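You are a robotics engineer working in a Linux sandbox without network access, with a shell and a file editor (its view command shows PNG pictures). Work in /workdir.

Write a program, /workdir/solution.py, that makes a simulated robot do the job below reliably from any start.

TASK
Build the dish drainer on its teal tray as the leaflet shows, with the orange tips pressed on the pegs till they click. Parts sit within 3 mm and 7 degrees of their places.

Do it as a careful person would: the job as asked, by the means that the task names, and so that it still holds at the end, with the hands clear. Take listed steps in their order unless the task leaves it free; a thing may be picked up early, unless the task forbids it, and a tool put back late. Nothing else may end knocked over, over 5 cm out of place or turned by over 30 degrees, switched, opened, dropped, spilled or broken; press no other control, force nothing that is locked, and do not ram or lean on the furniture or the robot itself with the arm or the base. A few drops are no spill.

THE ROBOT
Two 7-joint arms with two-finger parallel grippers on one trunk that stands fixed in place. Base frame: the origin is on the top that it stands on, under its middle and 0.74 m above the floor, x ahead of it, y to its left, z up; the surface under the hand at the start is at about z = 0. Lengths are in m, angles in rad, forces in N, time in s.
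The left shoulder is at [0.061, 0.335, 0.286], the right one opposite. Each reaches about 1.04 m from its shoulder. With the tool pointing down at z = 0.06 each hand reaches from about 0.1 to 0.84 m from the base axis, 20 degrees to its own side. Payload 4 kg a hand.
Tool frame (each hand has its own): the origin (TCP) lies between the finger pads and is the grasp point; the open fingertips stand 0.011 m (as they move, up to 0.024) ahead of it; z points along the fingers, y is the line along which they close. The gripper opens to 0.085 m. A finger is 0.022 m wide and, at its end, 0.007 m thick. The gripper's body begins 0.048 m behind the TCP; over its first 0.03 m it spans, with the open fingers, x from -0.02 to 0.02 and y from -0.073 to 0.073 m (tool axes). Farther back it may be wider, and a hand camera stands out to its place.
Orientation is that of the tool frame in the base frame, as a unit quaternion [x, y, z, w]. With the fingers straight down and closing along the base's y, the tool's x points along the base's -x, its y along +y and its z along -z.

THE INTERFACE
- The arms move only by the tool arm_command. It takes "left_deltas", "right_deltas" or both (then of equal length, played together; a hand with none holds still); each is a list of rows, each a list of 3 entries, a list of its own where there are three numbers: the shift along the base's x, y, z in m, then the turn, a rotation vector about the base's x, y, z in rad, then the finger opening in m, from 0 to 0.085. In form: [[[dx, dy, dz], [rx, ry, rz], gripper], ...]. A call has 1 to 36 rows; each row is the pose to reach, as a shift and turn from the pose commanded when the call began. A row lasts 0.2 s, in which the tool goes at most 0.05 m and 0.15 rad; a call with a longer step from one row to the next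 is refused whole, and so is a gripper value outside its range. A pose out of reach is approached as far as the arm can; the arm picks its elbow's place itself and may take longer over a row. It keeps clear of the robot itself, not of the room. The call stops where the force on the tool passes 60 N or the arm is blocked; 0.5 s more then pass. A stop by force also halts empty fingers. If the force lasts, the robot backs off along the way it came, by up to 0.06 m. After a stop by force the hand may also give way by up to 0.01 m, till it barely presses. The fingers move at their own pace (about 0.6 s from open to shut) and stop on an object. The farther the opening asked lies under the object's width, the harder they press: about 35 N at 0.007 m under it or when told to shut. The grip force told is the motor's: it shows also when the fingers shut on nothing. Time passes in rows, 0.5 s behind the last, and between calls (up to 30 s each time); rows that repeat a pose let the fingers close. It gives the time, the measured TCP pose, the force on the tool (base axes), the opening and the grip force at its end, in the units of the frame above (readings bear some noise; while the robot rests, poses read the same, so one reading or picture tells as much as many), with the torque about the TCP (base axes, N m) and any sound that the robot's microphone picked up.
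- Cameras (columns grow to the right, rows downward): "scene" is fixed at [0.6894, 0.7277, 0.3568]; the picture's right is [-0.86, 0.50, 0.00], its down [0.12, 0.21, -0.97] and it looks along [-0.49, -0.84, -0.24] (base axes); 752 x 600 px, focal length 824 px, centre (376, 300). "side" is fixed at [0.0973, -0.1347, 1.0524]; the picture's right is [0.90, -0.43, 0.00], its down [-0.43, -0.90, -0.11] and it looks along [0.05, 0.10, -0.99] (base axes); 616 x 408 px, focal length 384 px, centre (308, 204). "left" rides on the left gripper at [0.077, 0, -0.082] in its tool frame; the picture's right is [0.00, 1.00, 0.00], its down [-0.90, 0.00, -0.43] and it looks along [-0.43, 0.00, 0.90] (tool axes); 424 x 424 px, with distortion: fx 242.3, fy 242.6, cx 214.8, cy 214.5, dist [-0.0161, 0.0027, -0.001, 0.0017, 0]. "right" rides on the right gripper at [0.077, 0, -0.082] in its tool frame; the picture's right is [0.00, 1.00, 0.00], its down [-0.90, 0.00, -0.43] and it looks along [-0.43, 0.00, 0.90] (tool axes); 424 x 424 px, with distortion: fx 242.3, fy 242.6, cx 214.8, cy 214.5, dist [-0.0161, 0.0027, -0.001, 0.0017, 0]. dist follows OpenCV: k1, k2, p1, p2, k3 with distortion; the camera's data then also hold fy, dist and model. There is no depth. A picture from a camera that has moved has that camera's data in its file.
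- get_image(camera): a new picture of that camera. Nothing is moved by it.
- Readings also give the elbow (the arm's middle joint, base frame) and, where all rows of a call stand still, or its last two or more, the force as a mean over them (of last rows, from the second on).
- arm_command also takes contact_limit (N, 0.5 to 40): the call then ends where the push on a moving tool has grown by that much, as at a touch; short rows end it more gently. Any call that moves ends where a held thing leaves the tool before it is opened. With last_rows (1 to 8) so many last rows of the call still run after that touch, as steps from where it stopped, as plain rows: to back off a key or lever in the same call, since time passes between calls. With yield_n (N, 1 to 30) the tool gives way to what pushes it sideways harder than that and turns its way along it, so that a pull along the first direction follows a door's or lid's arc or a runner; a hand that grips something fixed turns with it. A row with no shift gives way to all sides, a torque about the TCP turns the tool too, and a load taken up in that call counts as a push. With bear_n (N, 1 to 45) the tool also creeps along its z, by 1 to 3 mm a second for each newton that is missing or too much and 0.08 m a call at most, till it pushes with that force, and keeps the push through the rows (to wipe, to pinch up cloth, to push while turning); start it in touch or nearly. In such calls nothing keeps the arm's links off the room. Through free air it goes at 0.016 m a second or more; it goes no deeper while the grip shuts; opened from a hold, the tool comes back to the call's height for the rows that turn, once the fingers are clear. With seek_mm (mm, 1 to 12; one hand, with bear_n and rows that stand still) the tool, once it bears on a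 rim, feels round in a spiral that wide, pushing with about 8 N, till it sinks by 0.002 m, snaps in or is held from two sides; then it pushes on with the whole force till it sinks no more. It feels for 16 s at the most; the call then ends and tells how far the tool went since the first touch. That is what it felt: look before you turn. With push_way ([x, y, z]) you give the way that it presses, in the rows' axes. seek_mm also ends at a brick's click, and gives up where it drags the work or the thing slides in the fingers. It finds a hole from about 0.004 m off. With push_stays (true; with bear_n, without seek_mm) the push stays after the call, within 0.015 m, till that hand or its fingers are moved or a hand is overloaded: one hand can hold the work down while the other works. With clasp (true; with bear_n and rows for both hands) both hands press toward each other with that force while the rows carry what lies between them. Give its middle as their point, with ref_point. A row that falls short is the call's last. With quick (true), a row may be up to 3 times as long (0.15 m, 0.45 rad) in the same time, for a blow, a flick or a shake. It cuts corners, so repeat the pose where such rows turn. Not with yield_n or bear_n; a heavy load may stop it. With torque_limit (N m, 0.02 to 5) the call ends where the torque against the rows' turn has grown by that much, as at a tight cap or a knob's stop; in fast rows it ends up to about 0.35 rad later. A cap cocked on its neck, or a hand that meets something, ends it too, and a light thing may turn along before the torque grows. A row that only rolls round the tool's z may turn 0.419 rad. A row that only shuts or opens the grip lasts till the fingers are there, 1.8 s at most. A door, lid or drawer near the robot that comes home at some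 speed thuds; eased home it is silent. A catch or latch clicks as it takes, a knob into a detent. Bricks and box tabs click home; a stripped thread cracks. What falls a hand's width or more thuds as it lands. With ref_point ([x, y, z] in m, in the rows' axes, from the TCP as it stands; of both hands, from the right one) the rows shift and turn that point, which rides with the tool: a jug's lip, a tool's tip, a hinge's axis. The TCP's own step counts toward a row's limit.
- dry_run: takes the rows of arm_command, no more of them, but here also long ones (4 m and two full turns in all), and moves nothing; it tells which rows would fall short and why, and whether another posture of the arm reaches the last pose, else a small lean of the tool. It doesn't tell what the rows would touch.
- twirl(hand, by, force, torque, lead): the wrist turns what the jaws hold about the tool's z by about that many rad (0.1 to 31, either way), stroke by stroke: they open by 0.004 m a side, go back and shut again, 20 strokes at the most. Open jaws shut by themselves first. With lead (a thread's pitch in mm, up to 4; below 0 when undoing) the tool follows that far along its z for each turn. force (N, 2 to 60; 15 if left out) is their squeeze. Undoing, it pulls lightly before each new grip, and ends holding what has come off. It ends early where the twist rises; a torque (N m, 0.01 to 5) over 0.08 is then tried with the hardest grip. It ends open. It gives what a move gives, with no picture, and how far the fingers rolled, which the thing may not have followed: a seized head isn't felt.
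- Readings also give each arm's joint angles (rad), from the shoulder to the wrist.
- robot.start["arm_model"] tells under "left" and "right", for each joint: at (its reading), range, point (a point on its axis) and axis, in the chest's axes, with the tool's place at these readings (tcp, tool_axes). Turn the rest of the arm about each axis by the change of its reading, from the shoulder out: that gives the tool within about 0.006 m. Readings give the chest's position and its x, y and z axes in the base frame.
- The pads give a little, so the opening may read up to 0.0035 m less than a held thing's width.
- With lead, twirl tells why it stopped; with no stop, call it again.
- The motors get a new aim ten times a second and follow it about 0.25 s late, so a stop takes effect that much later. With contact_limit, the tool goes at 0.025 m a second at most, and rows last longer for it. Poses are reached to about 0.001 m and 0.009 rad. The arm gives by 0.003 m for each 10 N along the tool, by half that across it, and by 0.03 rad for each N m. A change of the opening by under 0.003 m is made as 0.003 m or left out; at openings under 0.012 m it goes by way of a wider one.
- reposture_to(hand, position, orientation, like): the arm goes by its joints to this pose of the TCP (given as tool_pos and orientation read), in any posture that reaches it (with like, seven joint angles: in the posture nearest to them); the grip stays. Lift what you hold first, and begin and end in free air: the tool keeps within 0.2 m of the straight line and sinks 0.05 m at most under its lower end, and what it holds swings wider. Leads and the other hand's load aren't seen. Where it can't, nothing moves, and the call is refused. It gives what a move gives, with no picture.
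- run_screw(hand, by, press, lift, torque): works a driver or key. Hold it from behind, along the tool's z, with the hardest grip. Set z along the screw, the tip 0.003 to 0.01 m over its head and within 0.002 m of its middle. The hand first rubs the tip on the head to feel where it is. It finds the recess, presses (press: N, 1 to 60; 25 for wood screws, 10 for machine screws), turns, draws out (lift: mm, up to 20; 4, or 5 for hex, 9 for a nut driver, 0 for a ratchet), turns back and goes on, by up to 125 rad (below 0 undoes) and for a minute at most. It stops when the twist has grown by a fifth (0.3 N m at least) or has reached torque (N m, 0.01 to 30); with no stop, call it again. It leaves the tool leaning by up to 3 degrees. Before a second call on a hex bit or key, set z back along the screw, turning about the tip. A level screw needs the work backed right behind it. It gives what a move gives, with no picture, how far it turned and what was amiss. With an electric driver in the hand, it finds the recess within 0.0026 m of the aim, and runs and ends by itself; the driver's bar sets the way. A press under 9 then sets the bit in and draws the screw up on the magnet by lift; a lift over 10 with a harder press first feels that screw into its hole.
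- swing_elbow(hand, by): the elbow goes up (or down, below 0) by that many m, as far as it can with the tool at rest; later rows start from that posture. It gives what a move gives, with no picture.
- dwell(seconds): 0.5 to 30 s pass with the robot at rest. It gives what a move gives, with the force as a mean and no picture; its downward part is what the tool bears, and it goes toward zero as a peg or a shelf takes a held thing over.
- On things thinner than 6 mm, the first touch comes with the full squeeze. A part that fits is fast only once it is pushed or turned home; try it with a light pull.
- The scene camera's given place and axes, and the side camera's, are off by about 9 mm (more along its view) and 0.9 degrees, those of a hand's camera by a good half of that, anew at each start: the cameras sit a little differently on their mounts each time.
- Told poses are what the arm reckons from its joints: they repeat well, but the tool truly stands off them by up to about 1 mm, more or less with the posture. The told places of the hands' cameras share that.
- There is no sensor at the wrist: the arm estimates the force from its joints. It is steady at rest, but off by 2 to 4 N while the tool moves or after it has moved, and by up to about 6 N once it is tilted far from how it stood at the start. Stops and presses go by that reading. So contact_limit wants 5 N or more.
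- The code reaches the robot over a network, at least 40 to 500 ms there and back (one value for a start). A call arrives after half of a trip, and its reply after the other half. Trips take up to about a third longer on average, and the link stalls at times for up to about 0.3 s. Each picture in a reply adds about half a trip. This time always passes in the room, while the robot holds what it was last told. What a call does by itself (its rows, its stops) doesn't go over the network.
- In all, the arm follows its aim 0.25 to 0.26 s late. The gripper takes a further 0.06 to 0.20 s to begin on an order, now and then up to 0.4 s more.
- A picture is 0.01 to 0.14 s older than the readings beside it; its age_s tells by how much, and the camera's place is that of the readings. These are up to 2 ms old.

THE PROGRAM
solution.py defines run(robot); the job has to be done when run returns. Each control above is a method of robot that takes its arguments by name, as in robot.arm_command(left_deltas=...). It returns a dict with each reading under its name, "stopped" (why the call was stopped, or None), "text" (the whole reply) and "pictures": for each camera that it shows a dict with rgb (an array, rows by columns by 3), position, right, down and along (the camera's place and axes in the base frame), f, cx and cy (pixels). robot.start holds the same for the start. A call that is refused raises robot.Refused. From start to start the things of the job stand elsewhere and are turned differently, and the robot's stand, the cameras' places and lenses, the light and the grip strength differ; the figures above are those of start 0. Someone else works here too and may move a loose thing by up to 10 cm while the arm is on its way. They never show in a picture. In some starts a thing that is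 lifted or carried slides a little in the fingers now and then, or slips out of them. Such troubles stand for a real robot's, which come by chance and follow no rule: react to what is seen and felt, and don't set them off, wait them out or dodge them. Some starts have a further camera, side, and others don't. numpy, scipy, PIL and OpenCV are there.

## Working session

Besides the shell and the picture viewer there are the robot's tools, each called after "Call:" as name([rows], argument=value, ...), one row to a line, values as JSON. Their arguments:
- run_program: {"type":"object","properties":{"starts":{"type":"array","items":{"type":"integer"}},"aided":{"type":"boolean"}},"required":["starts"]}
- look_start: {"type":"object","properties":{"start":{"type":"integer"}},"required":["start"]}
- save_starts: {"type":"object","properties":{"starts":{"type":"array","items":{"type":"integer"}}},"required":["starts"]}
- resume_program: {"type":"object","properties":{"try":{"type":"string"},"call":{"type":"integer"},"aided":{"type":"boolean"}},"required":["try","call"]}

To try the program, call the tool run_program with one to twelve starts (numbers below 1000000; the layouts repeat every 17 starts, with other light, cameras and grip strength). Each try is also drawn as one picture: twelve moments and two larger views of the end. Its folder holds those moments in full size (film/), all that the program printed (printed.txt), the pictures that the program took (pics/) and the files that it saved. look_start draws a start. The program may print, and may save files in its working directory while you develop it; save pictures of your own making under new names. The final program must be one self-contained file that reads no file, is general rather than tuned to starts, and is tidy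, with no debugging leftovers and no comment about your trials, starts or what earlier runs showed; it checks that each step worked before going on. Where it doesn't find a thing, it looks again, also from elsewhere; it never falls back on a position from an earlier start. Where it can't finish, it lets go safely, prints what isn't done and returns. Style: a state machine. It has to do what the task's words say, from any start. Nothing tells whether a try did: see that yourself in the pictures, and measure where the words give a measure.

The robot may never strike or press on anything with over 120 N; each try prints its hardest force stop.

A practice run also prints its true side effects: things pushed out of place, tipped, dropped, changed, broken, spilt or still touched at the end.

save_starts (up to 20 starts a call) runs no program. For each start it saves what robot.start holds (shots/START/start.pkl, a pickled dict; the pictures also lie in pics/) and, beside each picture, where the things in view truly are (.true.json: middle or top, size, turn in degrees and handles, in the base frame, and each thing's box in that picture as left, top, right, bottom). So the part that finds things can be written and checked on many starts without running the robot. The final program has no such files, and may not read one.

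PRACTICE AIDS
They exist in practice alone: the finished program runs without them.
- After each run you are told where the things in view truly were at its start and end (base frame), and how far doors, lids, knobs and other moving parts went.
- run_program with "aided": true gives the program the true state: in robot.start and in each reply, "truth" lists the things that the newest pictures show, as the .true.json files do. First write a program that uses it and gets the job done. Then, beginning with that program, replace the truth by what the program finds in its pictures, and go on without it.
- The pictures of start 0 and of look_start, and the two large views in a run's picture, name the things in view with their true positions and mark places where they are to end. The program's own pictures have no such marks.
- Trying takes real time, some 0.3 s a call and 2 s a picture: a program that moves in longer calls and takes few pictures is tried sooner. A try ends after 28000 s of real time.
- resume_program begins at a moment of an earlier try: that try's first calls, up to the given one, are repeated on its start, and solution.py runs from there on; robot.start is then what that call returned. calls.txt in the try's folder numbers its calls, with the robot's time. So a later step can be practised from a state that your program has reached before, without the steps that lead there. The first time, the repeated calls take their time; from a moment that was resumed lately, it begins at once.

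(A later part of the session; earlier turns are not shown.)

Call:
run_program(starts=[37,38,39,40,41,42], aided=true)

```text
start 37: the program ran to its end; ended at 745 s after 347 calls; force stops 0; side effects: none; picture: runs/024_start37/film.png
truly, at the start (base frame, m): drainer tray middle [0.323, -0.004, 0.017], turned -88.0 degrees; plate hoop middle [0.33, 0.331, 0.053], turned -60.0 degrees; plate hoop middle [0.35, 0.296, 0.053], turned -60.0 degrees; plate hoop middle [0.37, 0.262, 0.053], turned -60.0 degrees; plate hoop middle [0.39, 0.227, 0.053], turned -60.0 degrees; cup peg middle [0.18, -0.328, 0.061], turned -92.0 degrees; cup peg middle [0.224, -0.33, 0.061], turned -92.0 degrees; cup peg middle [0.268, -0.331, 0.061], turned -92.0 degrees; cutlery cup middle [0.166, -0.002, 0.039], turned -147.0 degrees; cup divider middle [0.314, -0.333, 0.055], turned -92.0 degrees; peg tip middle [0.435, -0.207, 0.009], turned -11.0 degrees; peg tip middle [0.429, 0.073, 0.009], turned -36.0 degrees; peg tip middle [0.157, -0.092, 0.009], turned 49.0 degrees; dish drainer leaflet middle [0.575, -0.016, 0.133], turned -90.0 degrees; tile shard middle [0.455, -0.473, 0.007], turned -38.0 degrees; tile shard middle [0.357, -0.473, 0.007], turned -120.0 degrees
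truly, at the end (base frame, m): drainer tray middle [0.323, -0.004, 0.017], turned -88.0 degrees; plate hoop middle [0.323, 0.008, 0.059], turned -88.0 degrees; plate hoop middle [0.322, 0.04, 0.059], turned -88.0 degrees; plate hoop middle [0.321, 0.072, 0.059], turned -88.0 degrees; plate hoop middle [0.32, 0.104, 0.059], turned -88.0 degrees; cup peg middle [0.282, -0.041, 0.067], turned 77.0 degrees; cup peg middle [0.284, -0.101, 0.067], turned 2.0 degrees; cup peg middle [0.367, -0.038, 0.067], turned 3.0 degrees; cutlery cup middle [0.352, -0.099, 0.053], turned -88.0 degrees; cup divider middle [0.352, -0.099, 0.065], turned -89.0 degrees; peg tip middle [0.282, -0.041, 0.116], turned 24.0 degrees; peg tip middle [0.367, -0.038, 0.116], turned -46.0 degrees; peg tip middle [0.284, -0.101, 0.116], turned 66.0 degrees; soap pump middle [0.375, 0.705, 0.079], turned -90.0 degrees; tile shard middle [0.265, -0.569, 0.007], turned -37.0 degrees; tile shard middle [0.27, -0.471, 0.007], turned -94.0 degrees
The dish drainer is built.
t745 [cutlery cup] DROP, [divider] watch, slid, [tip 1] watch

start 38: the program ran to its end; ended at 806 s after 373 calls; force stops 0; side effects: none; picture: runs/024_start38/film.png
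truly, at the start (base frame, m): drainer tray middle [0.285, -0.026, 0.017], turned 81.0 degrees; plate hoop middle [0.365, 0.373, 0.053], turned -127.0 degrees; plate hoop middle [0.341, 0.341, 0.053], turned -127.0 degrees; plate hoop middle [0.317, 0.309, 0.053], turned -127.0 degrees; plate hoop middle [0.293, 0.277, 0.053], turned -127.0 degrees; cup peg middle [0.231, -0.297, 0.061], turned -90.0 degrees; cup peg middle [0.275, -0.297, 0.061], turned -90.0 degrees; cup peg middle [0.319, -0.297, 0.061], turned -90.0 degrees; cutlery cup middle [0.137, 0.125, 0.039], turned 26.0 degrees; cup divider middle [0.365, -0.297, 0.055], turned -90.0 degrees; peg tip middle [0.145, 0.205, 0.009], turned 141.0 degrees; peg tip middle [0.155, -0.202, 0.009], turned -54.0 degrees; peg tip middle [0.4, -0.216, 0.009], turned 43.0 degrees; dish drainer leaflet middle [0.547, -0.024, 0.133], turned -85.0 degrees; tile shard middle [0.405, -0.424, 0.007], turned -38.0 degrees; peg block middle [0.299, -0.297, 0.014], turned -90.0 degrees
truly, at the end (base frame, m): drainer tray middle [0.285, -0.026, 0.017], turned 81.0 degrees; plate hoop middle [0.269, -0.133, 0.059], turned 82.0 degrees; plate hoop middle [0.274, -0.102, 0.059], turned 82.0 degrees; plate hoop middle [0.279, -0.07, 0.059], turned -99.0 degrees; plate hoop middle [0.283, -0.038, 0.059], turned -99.0 degrees; cup peg middle [0.332, 0.003, 0.067], turned -99.0 degrees; cup peg middle [0.342, 0.062, 0.067], turned -86.0 degrees; cup peg middle [0.249, 0.015, 0.067], turned -22.0 degrees; cutlery cup middle [0.275, 0.073, 0.053], turned 81.0 degrees; cup divider middle [0.274, 0.072, 0.065], turned -99.0 degrees; peg tip middle [0.332, 0.003, 0.116], turned 103.0 degrees; peg tip middle [0.342, 0.062, 0.116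], turned 28.0 degrees; peg tip middle [0.249, 0.015, 0.116], turned 80.0 degrees; tile shard middle [0.215, -0.519, 0.007], turned -37.0 degrees; tile shard middle [0.306, -0.519, 0.007], turned -94.0 degrees; trivet frame middle [0.28, -0.69, 0.01], turned -90.0 degrees
The dish drainer is built.
t806 [cutlery cup] DROP, slid, watch, slid, [divider] watch, [peg 3] watch

start 39: the program ran to its end; ended at 755 s after 339 calls; force stops 0; side effects: none; picture: runs/024_start39/film.png
truly, at the start (base frame, m): drainer tray middle [0.284, 0.11, 0.017], turned -98.0 degrees; plate hoop middle [0.37, 0.422, 0.053], turned -79.0 degrees; plate hoop middle [0.377, 0.383, 0.053], turned -79.0 degrees; plate hoop middle [0.384, 0.344, 0.053], turned -79.0 degrees; plate hoop middle [0.392, 0.304, 0.053], turned -79.0 degrees; cup peg middle [0.156, -0.23, 0.061], turned -93.0 degrees; cup peg middle [0.2, -0.233, 0.061], turned -93.0 degrees; cup peg middle [0.243, -0.235, 0.061], turned -93.0 degrees; cutlery cup middle [0.338, -0.113, 0.039], turned -73.0 degrees; cup divider middle [0.289, -0.238, 0.055], turned -93.0 degrees; peg tip middle [0.155, 0.016, 0.009], turned 55.0 degrees; peg tip middle [0.165, 0.07, 0.009], turned 43.0 degrees; peg tip middle [0.236, 0.285, 0.009], turned -101.0 degrees; hoop block middle [0.381, 0.363, 0.013], turned -79.0 degrees; dish drainer leaflet middle [0.523, 0.041, 0.133], turned -98.0 degrees; peg block middle [0.224, -0.234, 0.014], turned -93.0 degrees
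truly, at the end (base frame, m): drainer tray middle [0.284, 0.11, 0.017], turned -98.0 degrees; plate hoop middle [0.285, 0.122, 0.059], turned -98.0 degrees; plate hoop middle [0.29, 0.153, 0.059], turned -98.0 degrees; plate hoop middle [0.294, 0.185, 0.059], turned -98.0 degrees; plate hoop middle [0.299, 0.217, 0.059], turned -98.0 degrees; cup peg middle [0.237, 0.08, 0.067], turned 23.0 degrees; cup peg middle [0.229, 0.02, 0.067], turned 16.0 degrees; cup peg middle [0.321, 0.068, 0.067], turned -10.0 degrees; cutlery cup middle [0.296, 0.012, 0.053], turned -98.0 degrees; cup divider middle [0.296, 0.012, 0.065], turned -98.0 degrees; peg tip middle [0.229, 0.02, 0.116], turned 50.0 degrees; peg tip middle [0.321, 0.068, 0.116], turned 17.0 degrees; peg tip middle [0.237, 0.08, 0.116], turned -138.0 degrees; trivet frame middle [0.28, -0.64, 0.01], turned -90.0 degrees; tile shard middle [0.215, -0.469, 0.007], turned -37.0 degrees; tile shard middle [0.306, -0.469, 0.007], turned -94.0 degrees
The dish drainer is built.
t755 [cutlery cup] DROP, [divider] watch, [peg 2] SLIP

start 40: the program ran to its end; ended at 926 s after 357 calls; force stops 0; side effects: none; picture: runs/024_start40/film.png
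truly, at the start (base frame, m): drainer tray middle [0.294, 0.093, 0.017], turned -62.0 degrees; plate hoop middle [0.3, 0.436, 0.053], turned -97.0 degrees; plate hoop middle [0.295, 0.396, 0.053], turned -97.0 degrees; plate hoop middle [0.289, 0.357, 0.053], turned -97.0 degrees; plate hoop middle [0.284, 0.317, 0.053], turned -97.0 degrees; cup peg middle [0.262, -0.206, 0.061], turned -90.0 degrees; cup peg middle [0.306, -0.206, 0.061], turned -90.0 degrees; cup peg middle [0.35, -0.206, 0.061], turned -90.0 degrees; cutlery cup middle [0.177, -0.289, 0.039], turned -79.0 degrees; cup divider middle [0.396, -0.206, 0.055], turned -90.0 degrees; peg tip middle [0.473, -0.159, 0.009], turned 74.0 degrees; peg tip middle [0.292, -0.136, 0.009], turned -21.0 degrees; peg tip middle [0.476, -0.083, 0.009], turned 117.0 degrees; dish drainer leaflet middle [0.615, -0.019, 0.133], turned -92.0 degrees; peg block middle [0.33, -0.206, 0.014], turned -90.0 degrees; hoop block middle [0.292, 0.376, 0.013], turned -97.0 degrees
truly, at the end (base frame, m): drainer tray middle [0.294, 0.093, 0.017], turned -62.0 degrees; plate hoop middle [0.259, 0.16, 0.059], turned 118.0 degrees; plate hoop middle [0.289, 0.104, 0.059], turned 118.0 degrees; plate hoop middle [0.273, 0.132, 0.059], turned -62.0 degrees; plate hoop middle [0.244, 0.188, 0.059], turned -62.0 degrees; cup peg middle [0.274, 0.041, 0.067], turned -61.0 degrees; cup peg middle [0.302, -0.012, 0.067], turned -77.0 degrees; cup peg middle [0.348, 0.08, 0.067], turned -63.0 degrees; cutlery cup middle [0.362, 0.021, 0.053], turned -62.0 degrees; cup divider middle [0.362, 0.02, 0.065], turned -62.0 degrees; peg tip middle [0.302, -0.012, 0.116], turned 103.0 degrees; peg tip middle [0.274, 0.041, 0.116],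 turned 41.0 degrees; peg tip middle [0.348, 0.08, 0.116], turned 142.0 degrees; tile shard middle [0.265, -0.469, 0.007], turned -37.0 degrees; trivet frame middle [0.33, -0.64, 0.01], turned -90.0 degrees; tile shard middle [0.356, -0.469, 0.007], turned -94.0 degrees
The dish drainer is built.
t926 [cutlery cup] DROP, reversed, set down, [tip 1] slid, watch, slid, [tip 3] approach>lost tip

start 41: the program ran to its end; ended at 809 s after 327 calls; force stops 0; side effects: none; picture: runs/024_start41/film.png
truly, at the start (base frame, m): drainer tray middle [0.182, 0.008, 0.017], turned -100.0 degrees; plate hoop middle [0.302, 0.315, 0.053], turned -99.0 degrees; plate hoop middle [0.295, 0.276, 0.053], turned -99.0 degrees; plate hoop middle [0.289, 0.236, 0.053], turned -99.0 degrees; plate hoop middle [0.283, 0.197, 0.053], turned -99.0 degrees; cup peg middle [0.185, -0.323, 0.061], turned -85.0 degrees; cup peg middle [0.229, -0.319, 0.061], turned -85.0 degrees; cup peg middle [0.273, -0.314, 0.061], turned -85.0 degrees; cutlery cup middle [0.123, -0.205, 0.039], turned 36.0 degrees; cup divider middle [0.319, -0.31, 0.055], turned -85.0 degrees; peg tip middle [0.038, 0.222, 0.009], turned -85.0 degrees; peg tip middle [0.33, 0.014, 0.009], turned 51.0 degrees; peg tip middle [0.039, -0.228, 0.009], turned -111.0 degrees; dish drainer leaflet middle [0.499, -0.008, 0.133], turned -96.0 degrees; tile shard middle [0.355, -0.474, 0.007], turned -38.0 degrees; tile shard middle [0.347, -0.566, 0.007], turned -100.0 degrees
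truly, at the end (base frame, m): drainer tray middle [0.182, 0.008, 0.017], turned -100.0 degrees; plate hoop middle [0.184, 0.02, 0.059], turned -100.0 degrees; plate hoop middle [0.189, 0.051, 0.059], turned -100.0 degrees; plate hoop middle [0.195, 0.083, 0.059], turned -100.0 degrees; plate hoop middle [0.201, 0.114, 0.059], turned -100.0 degrees; cup peg middle [0.135, -0.02, 0.067], turned -101.0 degrees; cup peg middle [0.125, -0.079, 0.067], turned -9.0 degrees; cup peg middle [0.218, -0.035, 0.067], turned -11.0 degrees; cutlery cup middle [0.192, -0.09, 0.053], turned 80.0 degrees; cup divider middle [0.192, -0.091, 0.065], turned -99.0 degrees; peg tip middle [0.135, -0.02, 0.116], turned -65.0 degrees; peg tip middle [0.218, -0.035, 0.116], turned 55.0 degrees; peg tip middle [0.125, -0.079, 0.116], turned -120.0 degrees; soap pump middle [0.275, 0.705, 0.079], turned -90.0 degrees; soap pump middle [0.335, 0.705, 0.079], turned -90.0 degrees; tile shard middle [0.257, -0.569, 0.007], turned -94.0 degrees
The dish drainer is built.
t809 [cutlery cup] DROP, [divider] watch, slid

start 42: the program ran to its end; ended at 967 s after 368 calls; force stops 0; side effects: none; picture: runs/024_start42/film.png
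truly, at the start (base frame, m): drainer tray middle [0.229, 0.151, 0.017], turned -90.0 degrees; plate hoop middle [0.261, 0.498, 0.053], turned -117.0 degrees; plate hoop middle [0.243, 0.462, 0.053], turned -117.0 degrees; plate hoop middle [0.226, 0.426, 0.053], turned -117.0 degrees; plate hoop middle [0.208, 0.391, 0.053], turned -117.0 degrees; cup peg middle [0.086, -0.195, 0.061], turned -83.0 degrees; cup peg middle [0.129, -0.19, 0.061], turned -83.0 degrees; cup peg middle [0.173, -0.185, 0.061], turned -83.0 degrees; cutlery cup middle [0.206, -0.075, 0.039], turned 165.0 degrees; cup divider middle [0.219, -0.179, 0.055], turned -83.0 degrees; peg tip middle [0.012, 0.083, 0.009], turned -3.0 degrees; peg tip middle [0.374, 0.144, 0.009], turned 172.0 degrees; peg tip middle [0.329, -0.096, 0.009], turned 18.0 degrees; dish drainer leaflet middle [0.514, 0.102, 0.133], turned -93.0 degrees; tile shard middle [0.355, -0.324, 0.007], turned -38.0 degrees; tile shard middle [0.257, -0.323, 0.007], turned -120.0 degrees
truly, at the end (base frame, m): drainer tray middle [0.229, 0.151, 0.017], turned -90.0 degrees; plate hoop middle [0.229, 0.227, 0.059], turned -90.0 degrees; plate hoop middle [0.229, 0.259, 0.059], turned -90.0 degrees; plate hoop middle [0.229, 0.195, 0.059], turned -90.0 degrees; plate hoop middle [0.229, 0.163, 0.059], turned -90.0 degrees; cup peg middle [0.187, 0.115, 0.067], turned 153.0 degrees; cup peg middle [0.188, 0.055, 0.067], turned 14.0 degrees; cup peg middle [0.271, 0.115, 0.067], turned -89.0 degrees; cutlery cup middle [0.255, 0.055, 0.053], turned 90.0 degrees; cup divider middle [0.254, 0.055, 0.065], turned -90.0 degrees; peg tip middle [0.188, 0.055, 0.116], turned 11.0 degrees; peg tip middle [0.187, 0.115, 0.116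], turned 118.0 degrees; peg tip middle [0.271, 0.115, 0.116], turned 37.0 degrees; trivet frame middle [0.23, -0.59, 0.01], turned -90.0 degrees; hoop block middle [0.235, 0.444, 0.013], turned -117.0 degrees; tile shard middle [0.257, -0.419, 0.007], turned -94.0 degrees
The dish drainer is built.
t967 [cutlery cup] DROP, reversed, set down, set down, [divider] watch, [tip 2] grasp>lost tip, [tip 3] choose>lost tip
```

```bash
cd /workdir; ls; ls runs | tail -8; wc -l src/*.py
```

```text
b1.py
b2.py
build.sh
cal0.npy
core.py
dev.py
ed.py
exp1.py
exp2.py
fv.py
fv2.py
fv3.py
geo.py
hand.pkl
kin.py
lc.sh
lg.sh
lib.py
log.py
m_p2.py
m_parts.py
m_tray.py
meas.py
mk.sh
mkhand.py
mont.py
p_tray.pkl
pics
r27.sh
rec.py
replay.py
res.py
route.pkl
rp.py
runs
short.sh
shots
slides.py
slips.py
solution.py
src
src_013
start0
summ.py
t1.py
t10.py
t11.py
t12.py
t13.py
t14.py
t15.py
t16.py
t17.py
t18.py
t19.py
t2.py
t20.py
t21.py
t22.py
t23.py
t24.py
t25.py
t26.py
t27.py
t3.py
t4.py
t5.py
t6.py
t7.py
t7b.py
t8.py
t9.py
th.py
th_cup.pkl
th_divider.pkl
th_hoop.pkl
th_peg.pkl
th_tip.pkl
tr.py
tv.py
v
023_start36
024_start37
024_start38
024_start39
024_start40
024_start41
024_start42
rp
   90 src/a_geom.py
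  251 src/b_kit.py
  104 src/c_arm.py
  310 src/d_vision.py
  348 src/e_plan.py
   72 src/f_rig.py
  124 src/g_hunt.py
  165 src/h_table.py
  517 src/i_job.py
 1981 total
```

```bash
cd /workdir; cat src/i_job.py
```

```text
# ---------------------------------------------------------------- the job

State = enum.Enum("State", "START SURVEY CALIBRATE TAKE_STOCK CHOOSE APPROACH GRASP CARRY ALIGN INSERT PRESS "
                           "RELEASE CHECK FIND RECOVER SET_DOWN INSPECT LEAVE DONE")
OVER_LEAFLETS = 0.3
SURVEY_SPOTS = ((0.2, 0.36), (0.46, 0.3), (0.27, 0.06))
WANTED = {HOOP_STAND: 1, PEG_STAND: 1, CUP: 1, TIP: 3}
FEELING = [np.eye(4)] + [shift(1.5 * MM * math.cos(a), 1.5 * MM * math.sin(a)) for a in np.radians([0, 180, 60, 240, 120, 300])]
MOST_SETBACKS, MOST_JAMS = 8, 4
TIME_ALLOWED = 3000
DOWN = [0, 0, -1]


class Blocked(Exception):
    """A move had no clear way, or didn't get to its end."""


class Job:
    """The state machine: each state is the method of its name, which returns the next state."""

    def __init__(self, robot):
        self.state = State.START
        self.rig, self.table, self.slots = Rig(robot), Table(), leaflet_slots()
        self.slot, self.plan, self.failed_plans = self.slots[0], None, []
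        self.hold = None  # while a part is in the hand, the tool's pose on it
        self.out = []  # the hands that aren't parked
        self.calibrated, self.views = [], []
        self.surveys, self.inspections, self.tray_just_found = 0, 0, False

    def run(self):
        while self.state is not State.DONE:
            if self.rig.clock > TIME_ALLOWED or self.slot.setbacks > MOST_SETBACKS + 3:
                self.state = State.LEAVE
            try:
                self.state = getattr(self, self.state.name.lower())()
            except (Blocked, self.rig.robot.Refused):
                self.slot.setbacks += 1
                self.state = State.DONE if self.state is State.LEAVE else State.RECOVER
        undone = [slot.name for slot in self.slots if not slot.part]
        print("Not done: " + ", ".join(undone) + "." if undone else "The dish drainer is built.")

    # ---- moving and looking

    @property
    def tray(self):
        return self.slots[0].part

    @property
    def holding(self):
        return self.hold is not None

    def carried(self, hand):
        return [self.plan.part] if self.holding and hand == self.plan.hand else []

    def riding(self, hand):
        """Points of the hand and of what it holds, in the tool's frame."""
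        points = hand_skin(round(max(self.rig.width(hand), self.rig.openings[hand]) / MM))
        for part in self.carried(hand):
            points = np.r_[points, moved(inverse(self.plan.grasp), part.shape.skin)]
        return points

    def other_arm(self, hand):
        return sum((self.rig.arm(other) for other in self.out if other != hand), Solids())

    def obstacles(self, hand):
        return self.table.solids(*self.carried(hand)) + self.other_arm(hand)

    def travel(self, hand, goal, lowest=CRUISE):
        if hand not in self.out:
            self.out.append(hand)
        rows = route(hand, self.rig.tool(hand), goal, self.riding(hand), self.obstacles(hand), lowest)
        if rows is None or not self.rig.play(hand, rows + [goal]):
            raise Blocked

    def park_all(self, but=None):
        for hand in self.out[::-1]:
            if hand != but:
                self.travel(hand, parking(hand), CRUISE if self.calibrated else OVER_LEAFLETS)
                self.rig.reposture(hand, parking(hand))
                self.out.remove(hand)

    def rise(self, hand, level=CRUISE):
        self.rig.line(hand, lifted(self.rig.tool(hand), self.riding(hand), level), 0.02)

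    def look(self, hand):
        for part in self.carried(hand):
            part.pose = self.rig.tool(hand) @ inverse(self.plan.grasp)
        view = self.rig.look(hand)
        view.hand += self.other_arm(hand)
        return view

    def look_at_tray(self):
        """Pictures by the hands that are out, made to agree on the tray; and whether the tray shows."""
        own, *further = (self.look(hand) for hand in sorted(self.out, key=lambda hand: hand != self.plan.hand))
        if not self.table.confirm(self.tray, [own]):
            return [own, *further], bool(further) and self.table.confirm(self.tray, [own, *further])
        for view in further:
            self.table.register(view, self.tray)
        return [own, *further], True

    def look_round(self, hand, target, distance, slants, count, lowest=CRUISE):
        """Pictures of a point from several sides."""
        self.park_all(but=hand)
        views = []
        for tool in viewpoints(hand, self.rig.tool(hand), self.riding(hand), self.obstacles(hand), target, distance, slants, count, lowest):
            self.travel(hand, tool, lowest - 0.01)
            views.append(self.look(hand))
            for part in self.carried(hand):
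                views[-1].hand += part.shape.solids.at(part.pose)
        return views

    def overview(self, hands):
        """Pictures of the whole table from high up, from other places each time."""
        scatter, views = np.random.default_rng(self.surveys).uniform(-0.06, 0.06, 2) * (self.surveys > 0), []
        self.surveys += 1
        lowest = CRUISE if self.calibrated else OVER_LEAFLETS + 0.01
        for hand in sorted(hands, key=lambda hand: hand not in self.out):
            for x, y in SURVEY_SPOTS + scatter:
                views += self.look_round(hand, (x, y if hand == "left" else -y, 0), 0.48, (0, 10, 20), 1, lowest)
        return views

    def close_views(self, body):
        place = np.r_[moved(body.pose, body.shape.middle[None])[0, :2], 0.03]
        hand = self.plan.hand if self.holding else self.nearest_hand(place)
        self.back_off()
        if not self.holding:
            self.rig.openings[hand] = 0.085
        return self.look_round(hand, place, 0.39 if self.holding else 0.29, (10, 22, 34), 4)

    def back_off(self):
        for hand in self.out:
            self.rise(hand)

    def nearest_hand(self, place):
        return min(HANDS, key=lambda hand: np.linalg.norm(SHOULDER[hand] - place) - 0.2 * (hand in self.out))

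    # ---- the part in work

    def seat(self):
        """The pose that the part is to have."""
        return self.slot.base.part.pose @ self.slot.seat @ self.plan.ending

    def tool_over_seat(self, height):
        """The tool's pose with the part upright, its foot that high over the seat."""
        seat, tray = self.seat(), self.tray.pose
        return frame(seat[:3, 3] + height * seat[:3, 2], (tray @ levelled(inverse(tray) @ seat))[:3, :3]) @ self.plan.grasp

    def height_left(self):
        """How far the held part still is over its seat."""
        return misfit(self.rig.tool(self.plan.hand) @ inverse(self.plan.grasp), self.seat())[1]

    def still_holding(self):
        if self.holding and abs(self.rig.width(self.plan.hand) - self.plan.width) > 4.5 * MM:
            self.plan.part.pose = self.rig.tool(self.plan.hand) @ inverse(self.plan.grasp)
            self.open_jaws(TAKING_PLAY)
        return self.holding

    def open_jaws(self, play):
        self.rig.jaws(self.plan.hand, min(self.plan.width + play, 0.085))
        self.hold = None

    def held_plans(self, seat):
        plan = self.plan
        return plans_for(plan.part, seat, self.table.solids(plan.part), {plan.hand: 0}, (plan.grasp, plan.grip))

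    def put_aside(self):
        """Lowers the held part till it touches a free place of the table, and lets go."""
        self.plan = self.plan if self.plan.aside else next(self.held_plans(None), self.plan)
        hand, part = self.plan.hand, self.plan.part
        with contextlib.suppress(Blocked):
            self.park_all(but=hand)
            if self.plan.aside:
                self.travel(hand, lifted(self.plan.ending @ self.plan.grasp, self.riding(hand)))
        lowest = moved(self.rig.tool(hand), self.riding(hand))[:, 2].min()
        self.rig.line(hand, shift(z=-lowest - 3 * MM) @ self.rig.tool(hand), 0.005, contact_limit=7)
        part.pose = self.rig.tool(hand) @ inverse(self.plan.grasp)
        self.open_jaws(LEAVING_PLAY)
        self.rise(hand)

    def sits_right(self, part, views=None):
        """Whether the pictures, or else new ones, show a part in its seat, as closely as the task asks."""
        if views is None:
            views = self.look_at_tray()[0]
        else:
            self.table.confirm(self.tray, views)
        if not self.table.confirm(part, views):
            return False
        beside, above, lean = misfit(part.pose, part.host.pose @ part.seat)
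        return beside < 3 * MM and above < 3 * MM and lean < 7 * DEG

    def lose(self, body):
        self.slot.setbacks += 1
        self.table.lost = [other for other in self.table.lost if other is not body] + [body]
        return State.FIND

    def spot(self, views):
        """Measures the part that is to be taken; gives the state to go to where it isn't as planned."""
        part = self.plan.part
        if not self.table.confirm(part, views):
            return self.lose(part)
        if not part.host and self.table.reverse(part, views):
            self.slot.setbacks += 1
            return State.CHOOSE
        return None

    def watch(self):
        """Brings the free hand to where it sees the held part from the side; tells whether it could."""
        hand, part = OTHER[self.plan.hand], self.plan.part
        arm = self.other_arm(hand)
        obstacles = self.table.solids(part) + arm + arm.at(shift(z=-self.height_left()))
        target = moved(part.pose, part.shape.middle[None] / 2)[0]
        tools = viewpoints(hand, self.rig.tool(hand), self.riding(hand), obstacles, target, 0.32, (35, 45, 55), 1,
                           along=self.rig.tool(self.plan.hand)[:3, 1])
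        for tool in tools:
            self.travel(hand, tool, CRUISE - 0.01)
        return bool(tools)

    def held_fit(self, views):
        """The held part's fit, and whether it seems to have slid; one view may be deceived in that."""
        part, grip = self.plan.part, self.plan.grip
        expected = self.rig.tool(self.plan.hand) @ inverse(self.hold)
        firm, slid = (fit(part.shape, expected, views, self.table.solids(part).grown(MM), grip.play(sliding),
                          expected @ grip.pinch(self.hold)) for sliding in (False, True))
        distance, angle = gap(slid.pose, firm.pose)
        gain = (slid.evidence - firm.evidence) / max(slid.evidence, 1) * (distance > 1.5 * MM or angle > 6 * DEG)
        return slid if gain > (0.04 if len(views) > 1 else 0.25) else firm, gain > 0.04

    def sight(self):
        """Measures the held part and its seat; gives the state to go to where that fails.

        In any doubt the other hand comes and adds its view.
        """
        part, base, tool = self.plan.part, self.slot.base.part, self.rig.tool(self.plan.hand)
        if not self.still_holding():
            return self.lose(part)
        views, tray_shows = self.look_at_tray()
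        base_shows = tray_shows if base is self.tray else self.table.confirm(base, views)
        found, has_slid = self.held_fit(views)
        doubt = has_slid or found.quality < SEEN[part.shape] + 0.05 or not base_shows or self.plan.jams or -tool[2, 2] < 0.75
        if doubt and len(self.out) == 1 and self.watch():
            return self.sight()
        if not (tray_shows or base_shows) and not self.tray_just_found:
            return self.lose(self.tray)
        if base is not self.tray and not base_shows:
            self.slot.base.part = None
            self.lose(base)
            return State.SET_DOWN
        if found.quality < SEEN[part.shape] - 0.05:
            raise Blocked
        part.pose, self.plan.grasp = found.pose, inverse(found.pose) @ tool
        slid, turned = gap(self.plan.grasp, self.hold)
        if slid > 3 * MM or turned > 3 * DEG:
            self.hold = self.plan.grip.settled(self.plan.grasp)
            return self.replan()
        return None

    def replan(self):
        """Sees whether a part that slid in the fingers can still be set in, and turned which way."""
        plans = list(self.held_plans(self.slot.base.part.pose @ self.slot.seat))
        if not plans:
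            return State.SET_DOWN
        if any(np.allclose(plan.ending, self.plan.ending) for plan in plans):
            return None
        self.plan.ending = plans[0].ending
        return State.CARRY

    def best_plan(self, part):
        """The best untried way for a part to its seat: straight there, or by putting it down another way first."""
        seat, obstacles = self.slot.base.part.pose @ self.slot.seat, self.table.solids(part)
        extra = 0 if self.plan and part is self.plan.part else 20

        def untried(goal):
            plans = plans_for(part, goal, obstacles, {hand: extra + 0.4 * (hand not in self.out) for hand in HANDS})
            return (plan for plan in plans if not any(plan.resembles(other) for other in self.failed_plans))

        plans = list(itertools.islice(untried(seat), 1))
        if not part.host and (not plans or plans[0].cost > extra + 5):
            plans.append(way_round(part, seat, obstacles, untried(None)))
        return min(filter(None, plans), key=lambda plan: plan.cost, default=None)

    # ---- the states

    def start(self):
        for hand in HANDS:
            self.rise(hand, OVER_LEAFLETS + 0.05)
        for hand in HANDS:
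            self.rig.reposture(hand, parking(hand))
        self.out = []
        return State.SURVEY

    def survey(self):
        """Finds the tray, and the leaflets that the hands have to keep clear of."""
        if self.surveys > 3:
            return State.LEAVE
        self.table, self.calibrated = Table(), []
        self.views = self.overview(HANDS)
        self.slots[0].part = next(iter(self.table.discover(TRAY, self.views, 1)), None)
        self.table.discover_leaflets(self.views)
        return State.CALIBRATE if self.tray and (self.table.having(LEAFLET) or self.surveys > 1) else State.SURVEY

    def calibrate(self):
        """Finds how each hand's camera truly sits, from pictures of the tray."""
        hand = next(hand for hand in HANDS[::-1] if hand not in self.calibrated)
        views = self.look_round(hand, self.tray.pose[:3, 3], 0.3, (10, 28), 5)
        found = views and calibrate(TRAY, self.tray.pose, views)
        if not found or found.quality < 0.62:
            self.rig.mounts[hand].error = np.zeros(7)
            return State.SURVEY
        self.table.move(self.tray, found.pose)
        self.views += views
        self.calibrated.append(hand)
        return State.TAKE_STOCK if len(self.calibrated) == len(HANDS) else State.CALIBRATE

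    def take_stock(self):
        """Finds the parts, in the pictures at hand or else in new ones."""
        views, self.views, complete = self.views or self.overview(HANDS), [], True
        for leaflet in self.table.having(LEAFLET):
            self.table.confirm(leaflet, views)
        for shape, count in WANTED.items():
            unknown = count - len(self.table.having(shape))
            if unknown > 0:
                complete &= len(self.table.discover(shape, views, unknown)) == unknown
        return State.CHOOSE if complete or self.surveys > 2 else State.TAKE_STOCK

    def choose(self):
        """Takes the leaflet's next step, and picks the part, the hand and the grasp for it."""
        open_slots = [slot for slot in self.slots[1:] if not slot.part and slot.base.part and slot.setbacks < MOST_SETBACKS]
        if not open_slots:
            return State.INSPECT
        self.slot = open_slots[0]
        parts = [part for part in self.table.known(*(slot.part for slot in self.slots)) if part.shape is self.slot.shape]
        if not parts:
            self.slot.setbacks += 1
            lost = [body for body in self.table.lost if body.shape is self.slot.shape]
            return self.lose(lost[0]) if lost else State.TAKE_STOCK
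        plan = min(filter(None, map(self.best_plan, parts)), key=lambda plan: plan.cost, default=None)
        if plan is None:
            self.failed_plans = []
            return self.lose(parts[self.slot.setbacks % len(parts)])
        self.plan = plan
        return State.APPROACH

    def approach(self):
        """Looks at the part from close by, to see that it is still there and just where."""
        hand, part = self.plan.hand, self.plan.part
        self.park_all(but=hand)
        self.rig.openings[hand] = min(self.plan.width + TAKING_PLAY, 0.085)
        self.travel(hand, lifted(part.pose @ self.plan.grasp @ shift(z=-0.06), self.riding(hand)))
        views = [self.look(hand)]
        if part.host:
            self.table.confirm(part.host, views)
        return self.spot(views) or State.GRASP

    def grasp(self):
        """Goes down to the part, sees it between the fingers, and takes it."""
        hand, part = self.plan.hand, self.plan.part
        goal = part.pose @ self.plan.grasp
        self.rig.line(hand, lifted(goal, self.riding(hand)))
        arrived = self.rig.line(hand, goal, 0.01, contact_limit=12)
        trouble = self.spot([self.look(hand)])
        if trouble:
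            return trouble
        if not arrived and gap(self.rig.tool(hand), goal)[0] > 4 * MM:
            raise Blocked
        self.rig.jaws(hand, max(self.plan.width - 10 * MM, 0))
        self.plan.grasp = self.hold = self.plan.grip.settled(inverse(part.pose) @ self.rig.tool(hand))
        part.host = None
        if self.rig.width(hand) < self.plan.width - 4.5 * MM:
            part.not_at += (moved(part.pose, np.multiply([self.plan.grip.point], MM))[0],)
        if not self.still_holding():
            self.failed_plans.append(self.plan)
            return self.lose(part)
        part.not_at = ()
        self.rig.line(hand, shift(z=0.03) @ self.rig.tool(hand), 0.01)
        return State.CARRY

    def carry(self):
        """Brings the part high over its seat."""
        hand = self.plan.hand
        if not self.still_holding():
            return self.lose(self.plan.part)
        if self.plan.aside or self.plan.jams >= MOST_JAMS or self.slot.setbacks >= MOST_SETBACKS:
            return State.SET_DOWN
        self.park_all(but=hand)
        self.travel(hand, lifted(self.tool_over_seat(self.slot.depth + 0.03), self.riding(hand)))
        return self.sight() or State.ALIGN

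    def align(self):
        """Lowers the part to just over its seat, correcting by the pictures."""
        hand = self.plan.hand
        for clear in np.array([18, 4, 4, 4]) * MM:
            if not self.rig.line(hand, self.tool_over_seat(self.slot.depth + clear), 0.01, contact_limit=10):
                raise Blocked
            trouble = self.sight()
            if trouble:
                return trouble
            beside = misfit(self.plan.part.pose, self.seat())[0]
            if clear < 5 * MM and beside < 0.7 * MM:
                break
        if beside > 2 * MM:
            raise Blocked
        return State.INSERT

    def insert(self):
        """Lowers the part into its seat; where it meets the rim instead, it feels for the opening."""
        hand, depth = self.plan.hand, self.slot.depth
        firmly_held = self.plan.grip.firm
        self.rig.heard.clear()
        for offset in FEELING[:1] if firmly_held else FEELING:
            mouth, inside, home = (offset @ self.tool_over_seat(height) for height in (depth + 3 * MM, depth - 6 * MM, -5 * MM))
            rows = straight(self.rig.tool(hand), mouth, 2 * MM) + straight(mouth, inside, 2 * MM) + straight(inside, home, 4 * MM)
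            self.rig.play(hand, rows, contact_limit=7)
            if firmly_held and self.still_holding() and not self.is_home():
                self.rig.play(hand, [self.rig.tool(hand)] * 5, bear_n=10, seek_mm=4, push_way=DOWN)
            if not self.still_holding() or self.height_left() < -4 * MM:
                break
            if self.height_left() < depth - 4 * MM:
                return State.PRESS
        raise Blocked

    def press(self):
        """Presses the part home, a tip till it clicks."""
        hand, part = self.plan.hand, self.plan.part
        for force in (25, 35) if part.shape is TIP else (12,):
            if not self.is_home():
                self.rig.play(hand, [self.rig.tool(hand)] * 5, bear_n=force, push_way=DOWN)
                self.rig.unload(hand)
        if self.still_holding() and self.is_home():
            part.host, part.seat = self.slot.base.part, self.slot.seat @ self.plan.ending
            if part.shape is TIP or self.plan.grip.firm or self.sits_right(part):
                return State.RELEASE
            part.host = None
        raise Blocked

    def is_home(self):
        if self.plan.part.shape is TIP:
            return "snap" in "".join(self.rig.heard)
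        return self.height_left() < self.slot.depth / 3

    def release(self):
        hand = self.plan.hand
        self.rig.unload(hand)
        self.open_jaws(LEAVING_PLAY)
        self.rig.line(hand, lifted(shift(z=0.04) @ self.rig.tool(hand), self.riding(hand)), 0.015)
        return State.CHECK

    def check(self):
        """Sees that the part stayed in its seat."""
        part = self.plan.part
        if not self.sits_right(part) and not self.sits_right(part, self.close_views(part)):
            return self.lose(part)
        self.slot.part, self.failed_plans, self.tray_just_found = part, [], False
        return State.CHOOSE

    def find(self):
        """Looks for a lost thing round where it was, then all over the table."""
        table, body, views = self.table, self.table.lost[-1], []
        seats = [slot.base.part.pose @ slot.seat for slot in self.slots[1:] if slot.shape is body.shape and slot.base.part]
        seats += [stand.pose @ seat for stand in table.bodies for shape, seat in STOCK.get(stand.shape, ()) if shape is body.shape]
        for wide in (False, True):
            views += self.overview([self.plan.hand] if self.holding else HANDS) if wide else self.close_views(body)
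            host = body.host
            in_place = host and (table.confirm(host, views) or table.rediscover(host, views)) and table.confirm(body, views)
            if in_place or table.rediscover(body, views, seats):
                table.lost.pop()
                self.tray_just_found |= body is self.tray
                break
        if self.tray in table.lost:
            return State.LEAVE
        return State.CARRY if self.holding else State.CHOOSE

    def recover(self):
        """Backs off after a move that failed."""
        had_part, has_part = self.holding, self.still_holding()
        self.back_off()
        if len(self.calibrated) < len(HANDS):
            return State.START
        if has_part:
            self.plan.jams, self.tray_just_found = self.plan.jams + 1, False
            return State.FIND if self.tray in self.table.lost else State.CARRY
        if had_part:
            self.slot.setbacks -= 1
            return self.lose(self.plan.part)
        if self.plan:
            self.failed_plans.append(self.plan)
        return State.CHOOSE

    def set_down(self):
        """Lets go of a part that can't be set in as it is held."""
        self.put_aside()
        self.slot.setbacks += 1
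        return State.CHOOSE

    def inspect(self):
        """Looks at the whole drainer from two sides; what has left its seat is done again."""
        self.inspections += 1
        middle = self.tray.pose[:3, 3] + [0, 0, 0.05]
        views = self.look_round(self.nearest_hand(middle), middle, 0.33, (15, 30), 2)
        for slot in self.slots[1:]:
            part = slot.part
            if part and not self.sits_right(part, views) and not self.sits_right(part, self.close_views(part)):
                self.slot, slot.part = slot, None
                if self.inspections < 3:
                    return self.lose(part)
        return State.LEAVE

    def leave(self):
        if self.still_holding():
            self.put_aside()
        self.park_all()
        return State.DONE


def run(robot):
    Job(robot).run()
```

```bash
cd /workdir; cat lg.sh lc.sh; bash lg.sh 024.42 "tip 2" 60 220; echo ------; bash lg.sh 024.42 "tip 3" 40 220
```

```text
# lg.sh RUN 'slot' [N] : the log of one slot
awk -v p="==== $2" 'index($0,"====") {on=index($0,p)>0} on' runs/${1/./_start}/log.txt | sed -e 's/ cpu[0-9.]*//; s/^ *//; s/  */ /g; s/\[ /[/g; s/the force on the tool changed.*//; s/ttilt/tt/' | head -${3:-40} | cut -c1-${4:-150}
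# lc.sh RUN slot [N] : condensed log of one slot
bash lg.sh "$1" "$2" 400 ${4:-150} | grep -Ev 'tray ok|stand ok|^grasp -> CARRY|^approach -> GRASP|^find ->|^recover -> FIND|^carry -> (SET|ALIGN)|^carry RAISED|^set_down ->|^left |^release ->' | sed -e 's/choose -> APPROACH//; s/==== //; s/ |.* err/ err/' | head -${3:-60}
choose -> APPROACH #294 t742 ==== tip 2 left lean 8 w19 cost 0.9 at [374. 145. -0.] tilt 0.1
#296 tip ok v1 q0.69 s48 d[-0.1 -1.7 0.3] r0.1 tilt 0.0 err [0.3 -0.3 -0.6] tt 0
approach -> GRASP #296 t753 
#299 tip NO v1 q0.08 s58 d[-5.8 -0.2 0.1] r0.1 tilt 0.0 err [-24.5 -61.5 -0.5] tt 0
grasp -> FIND #299 t762 
#308 rediscover tip True v4 err [-0.7 -0.1 -4.2] tt 0
find -> CHOOSE #308 t784 
choose -> APPROACH #308 t784 ==== tip 2 right lean 23 w19 cost 2.5 at [9. 79. -3.] tilt 0.0
#313 tip ok v1 q0.53 s50 d[3. 3.5 3.3] r0.1 tilt 0.0 err [-0.3 -0.1 -0.6] tt 0
approach -> GRASP #313 t818 
#316 tip ok v1 q0.67 s53 d[1.5 -1.4 -0.2] r0.0 tilt 0.0 err [1.2 -1.6 -0.7] tt 0
grasp -> CARRY #318 t830 
#320 tray ok v1 q0.71 s83 d[1.8 0.7 -1. ] r0.4 tilt 0.1 err [0.5 0.2 -1.6] tt 0
#320 peg ok v1 q0.64 s80 d[-0.1 0. -0.2] r0.2 tilt 0.2 err [1.2 0.3 -1.6] tt 0
#320 held tip v1 q0.62 ev 34/35 d[0.8 0. -0.4] r0.2 tilt 0.3 err [2.5 -0.8 -1.2] tt 0
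carry -> ALIGN #320 t833 
#322 tray ok v1 q0.70 s84 d[0.2 -0.1 -0.3] r0.1 tilt 0.1 err [0.7 0.1 -1.8] tt 0
#322 peg ok v1 q0.65 s83 d[-0. -0.1 0. ] r0.1 tilt 0.2 err [1.1 0.1 -1.8] tt 0
#322 held tip v1 q0.62 ev 34/35 d[-0. -0.1 -0.1] r0.0 tilt 0.4 err [2.5 -0.8 -1.1] tt 0
#324 tray ok v1 q0.69 s83 d[0.2 -0.4 0.3] r0.0 tilt 0.1 err [0.9 -0.3 -1.5] tt 0
#324 peg ok v1 q0.68 s65 d[-0. 0. -0.1] r0.1 tilt 0.2 err [1.4 -0.2 -1.6] tt 0
#324 held tip v1 q0.63 ev 35/35 d[0.1 -0.4 0.3] r0.1 tilt 0.3 err [2.4 -1.2 -0.5] tt 1
align -> INSERT #324 t838 misfit [-0.1 0.1 14.1] lean 0.4 w18.8
#325 play [7] off [0.5 0.3 9.6] F[0.9, 2.7, 0.3] w18.8 
insert -> PRESS #325 t842 left 4.7
#326 play [25, [0, 0, -1]] off [-0.9 1.6 -6.8] F[-0.7, 3.4, 23.3] w18.8 SHORT [0.929, 0.848, -1.058, 1.742, 0.974, 1 snap
#327 play [] off [0.2 -1.9 -6.8] F[-0.6, 3.4, 8.6] w18.8 SHORT [0.92, 0.846, -1.059, 1.747, 0.969, 1. 
press -> RELEASE #327 t845 left -2.5
release -> CHECK #330 t850 
#331 tray ok v1 q0.71 s82 d[-0.1 0.2 0. ] r0.0 tilt 0.1 err [0.8 -0.1 -1.5] tt 0
#331 tip ok v1 q0.63 s58 d[0.4 0.3 -14.4] r0.1 tilt 0.3 err [0.7 -0.7 0.1] tt 0
check -> CHOOSE #331 t850 misfit [0.3 0.2 -0.3] lean 0.4 w27.6
choose -> FIND #331 t850 
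#343 rediscover tip True v4 err [-0.2 -0.2 -0.5] tt 0
find -> CHOOSE #343 t883 
------
choose -> APPROACH #343 t883 ==== tip 3 left lean 8 w19 cost 1.7 at [393. 205. 0.] tilt 0.0
#345 tip ok v1 q0.68 s49 d[0.6 0.2 0. ] r0.0 tilt 0.0 err [0.3 -0. -0.5] tt 0
approach -> GRASP #345 t912 
#348 tip ok v1 q0.53 s58 d[0.4 1. -0.1] r0.0 tilt 0.0 err [0.7 0.9 -0.6] tt 0
grasp -> CARRY #350 t924 
#352 tray ok v1 q0.69 s118 d[-0.3 0.4 0.6] r0.3 tilt 0.1 err [0.5 0.3 -0.9] tt 0
#352 peg ok v1 q0.73 s66 d[-0.2 0.4 -0.1] r0.4 tilt 0.2 err [0.8 0. -1.1] tt 0
#352 held tip v1 q0.51 ev 27/27 d[1. 0.2 0. ] r0.4 tilt 0.6 err [1.2 1. 0.1] tt 2
carry -> ALIGN #352 t927 
#354 tray ok v1 q0.71 s114 d[0.1 -0.3 0.1] r0.0 tilt 0.2 err [0.6 -0.1 -0.8] tt 0
#354 peg ok v1 q0.72 s64 d[-0. 0. -0.] r0.1 tilt 0.2 err [0.9 -0.3 -1. ] tt 0
#354 held tip v1 q0.52 ev 28/28 d[-0.3 -0.4 -0. ] r0.3 tilt 0.1 err [1. 0.2 0.2] tt 1
#356 tray ok v1 q0.73 s114 d[-0. 0.1 -0.1] r0.0 tilt 0.1 err [0.6 0. -0.9] tt 0
#356 peg ok v1 q0.74 s43 d[0. -0.1 -0.1] r0.3 tilt 0.2 err [0.7 -0.4 -1.1] tt 0
#356 held tip v1 q0.48 ev 24/25 d[-0.1 0.1 0.3] r0.0 tilt 0.2 err [1.1 -0.1 -0.1] tt 1
align -> INSERT #356 t932 misfit [0.6 0.3 15. ] lean 0.3 w18.8
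#357 play [7] off [0.2 -0.5 9.7] F[-0.5, -0.2, -0.7] w18.8 
insert -> PRESS #357 t936 left 4.7
#358 play [25, [0, 0, -1]] off [0. -1.5 -8.4] F[-0.5, 0.8, 17.2] w18.8 SHORT [0.368, 0.374, -1.047, 2.29, 0.6, 0.83 snap
press -> RELEASE #359 t939 left -4.1
release -> CHECK #362 t944 
#363 tray ok v1 q0.69 s118 d[-0. 0. -0.1] r0.1 tilt 0.2 err [0.6 0.1 -1. ] tt 0
#363 tip ok v1 q0.54 s55 d[-0.6 -0.3 -15.2] r0.6 tilt 0.5 err [0.4 -0.3 0.6] tt 0
check -> CHOOSE #363 t944 misfit [-0.1 0.2 -0.2] lean 0.4 w27.6
choose -> INSPECT #363 t944 
#367 tray ok v2 q0.80 s266 d[-0.1 -0.7 0.2] r0.1 tilt 0.1 err [0.5 -0.6 -0.8] tt 0
#367 hoop ok v2 q0.69 s148 d[-0.1 -0.2 -1.1] r0.4 tilt 0.3 err [-1.2 -0.2 -0.5] tt 0
#367 tray ok v2 q0.80 s265 d[-0. 0. 0.] r0.0 tilt 0.1 err [0.5 -0.6 -0.8] tt 0
#367 hoop ok v2 q0.83 s144 d[-0.5 0.3 -1.5] r0.2 tilt 0.2 err [-1. 0.1 -0.8] tt 0
#367 tray ok v2 q0.80 s265 d[-0. -0. -0.] r0.0 tilt 0.1 err [0.5 -0.6 -0.8] tt 0
#367 hoop ok v2 q0.84 s169 d[-0.5 0.3 -0.7] r0.4 tilt 0.2 err [-0.5 -0.1 -0.3] tt 0
#367 tray ok v2 q0.80 s265 d[-0. -0. -0.] r0.0 tilt 0.1 err [0.5 -0.6 -0.8] tt 0
#367 hoop ok v2 q0.82 s172 d[-0.8 0.3 -0.1] r0.8 tilt 0.4 err [-0.5 -0.2 -0. ] tt 0
#367 tray ok v2 q0.80 s265 d[-0. 0. -0.] r0.0 tilt 0.1 err [0.5 -0.6 -0.8] tt 0
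#367 cup ok v2 q0.85 s190 d[-0.4 0.2 -0.6] r0.8 tilt 0.8 err [1. -0.1 -0.3] tt 0
#367 tray ok v2 q0.80 s264 d[0. 0. 0.] r0.0 tilt 0.1 err [0.5 -0.6 -0.8] tt 0
#367 divider ok v2 q0.47 s110 d[0. -0.2 0.6] r1.2 tilt 0.4 err [1.9 -0.5 -0.2] tt 0
#367 tray ok v2 q0.80 s264 d[-0. -0. 0.] r0.0 tilt 0.1 err [0.5 -0.6 -0.8] tt 0
#367 peg ok v2 q0.59 s19 d[-0.2 0.2 0.1] r0.6 tilt 0.2 err [0.9 0.2 -1. ] tt 0
#367 tray ok v2 q0.80 s264 d[-0. 0. -0.] r0.0 tilt 0.1 err [0.5 -0.6 -0.8] tt 0
```

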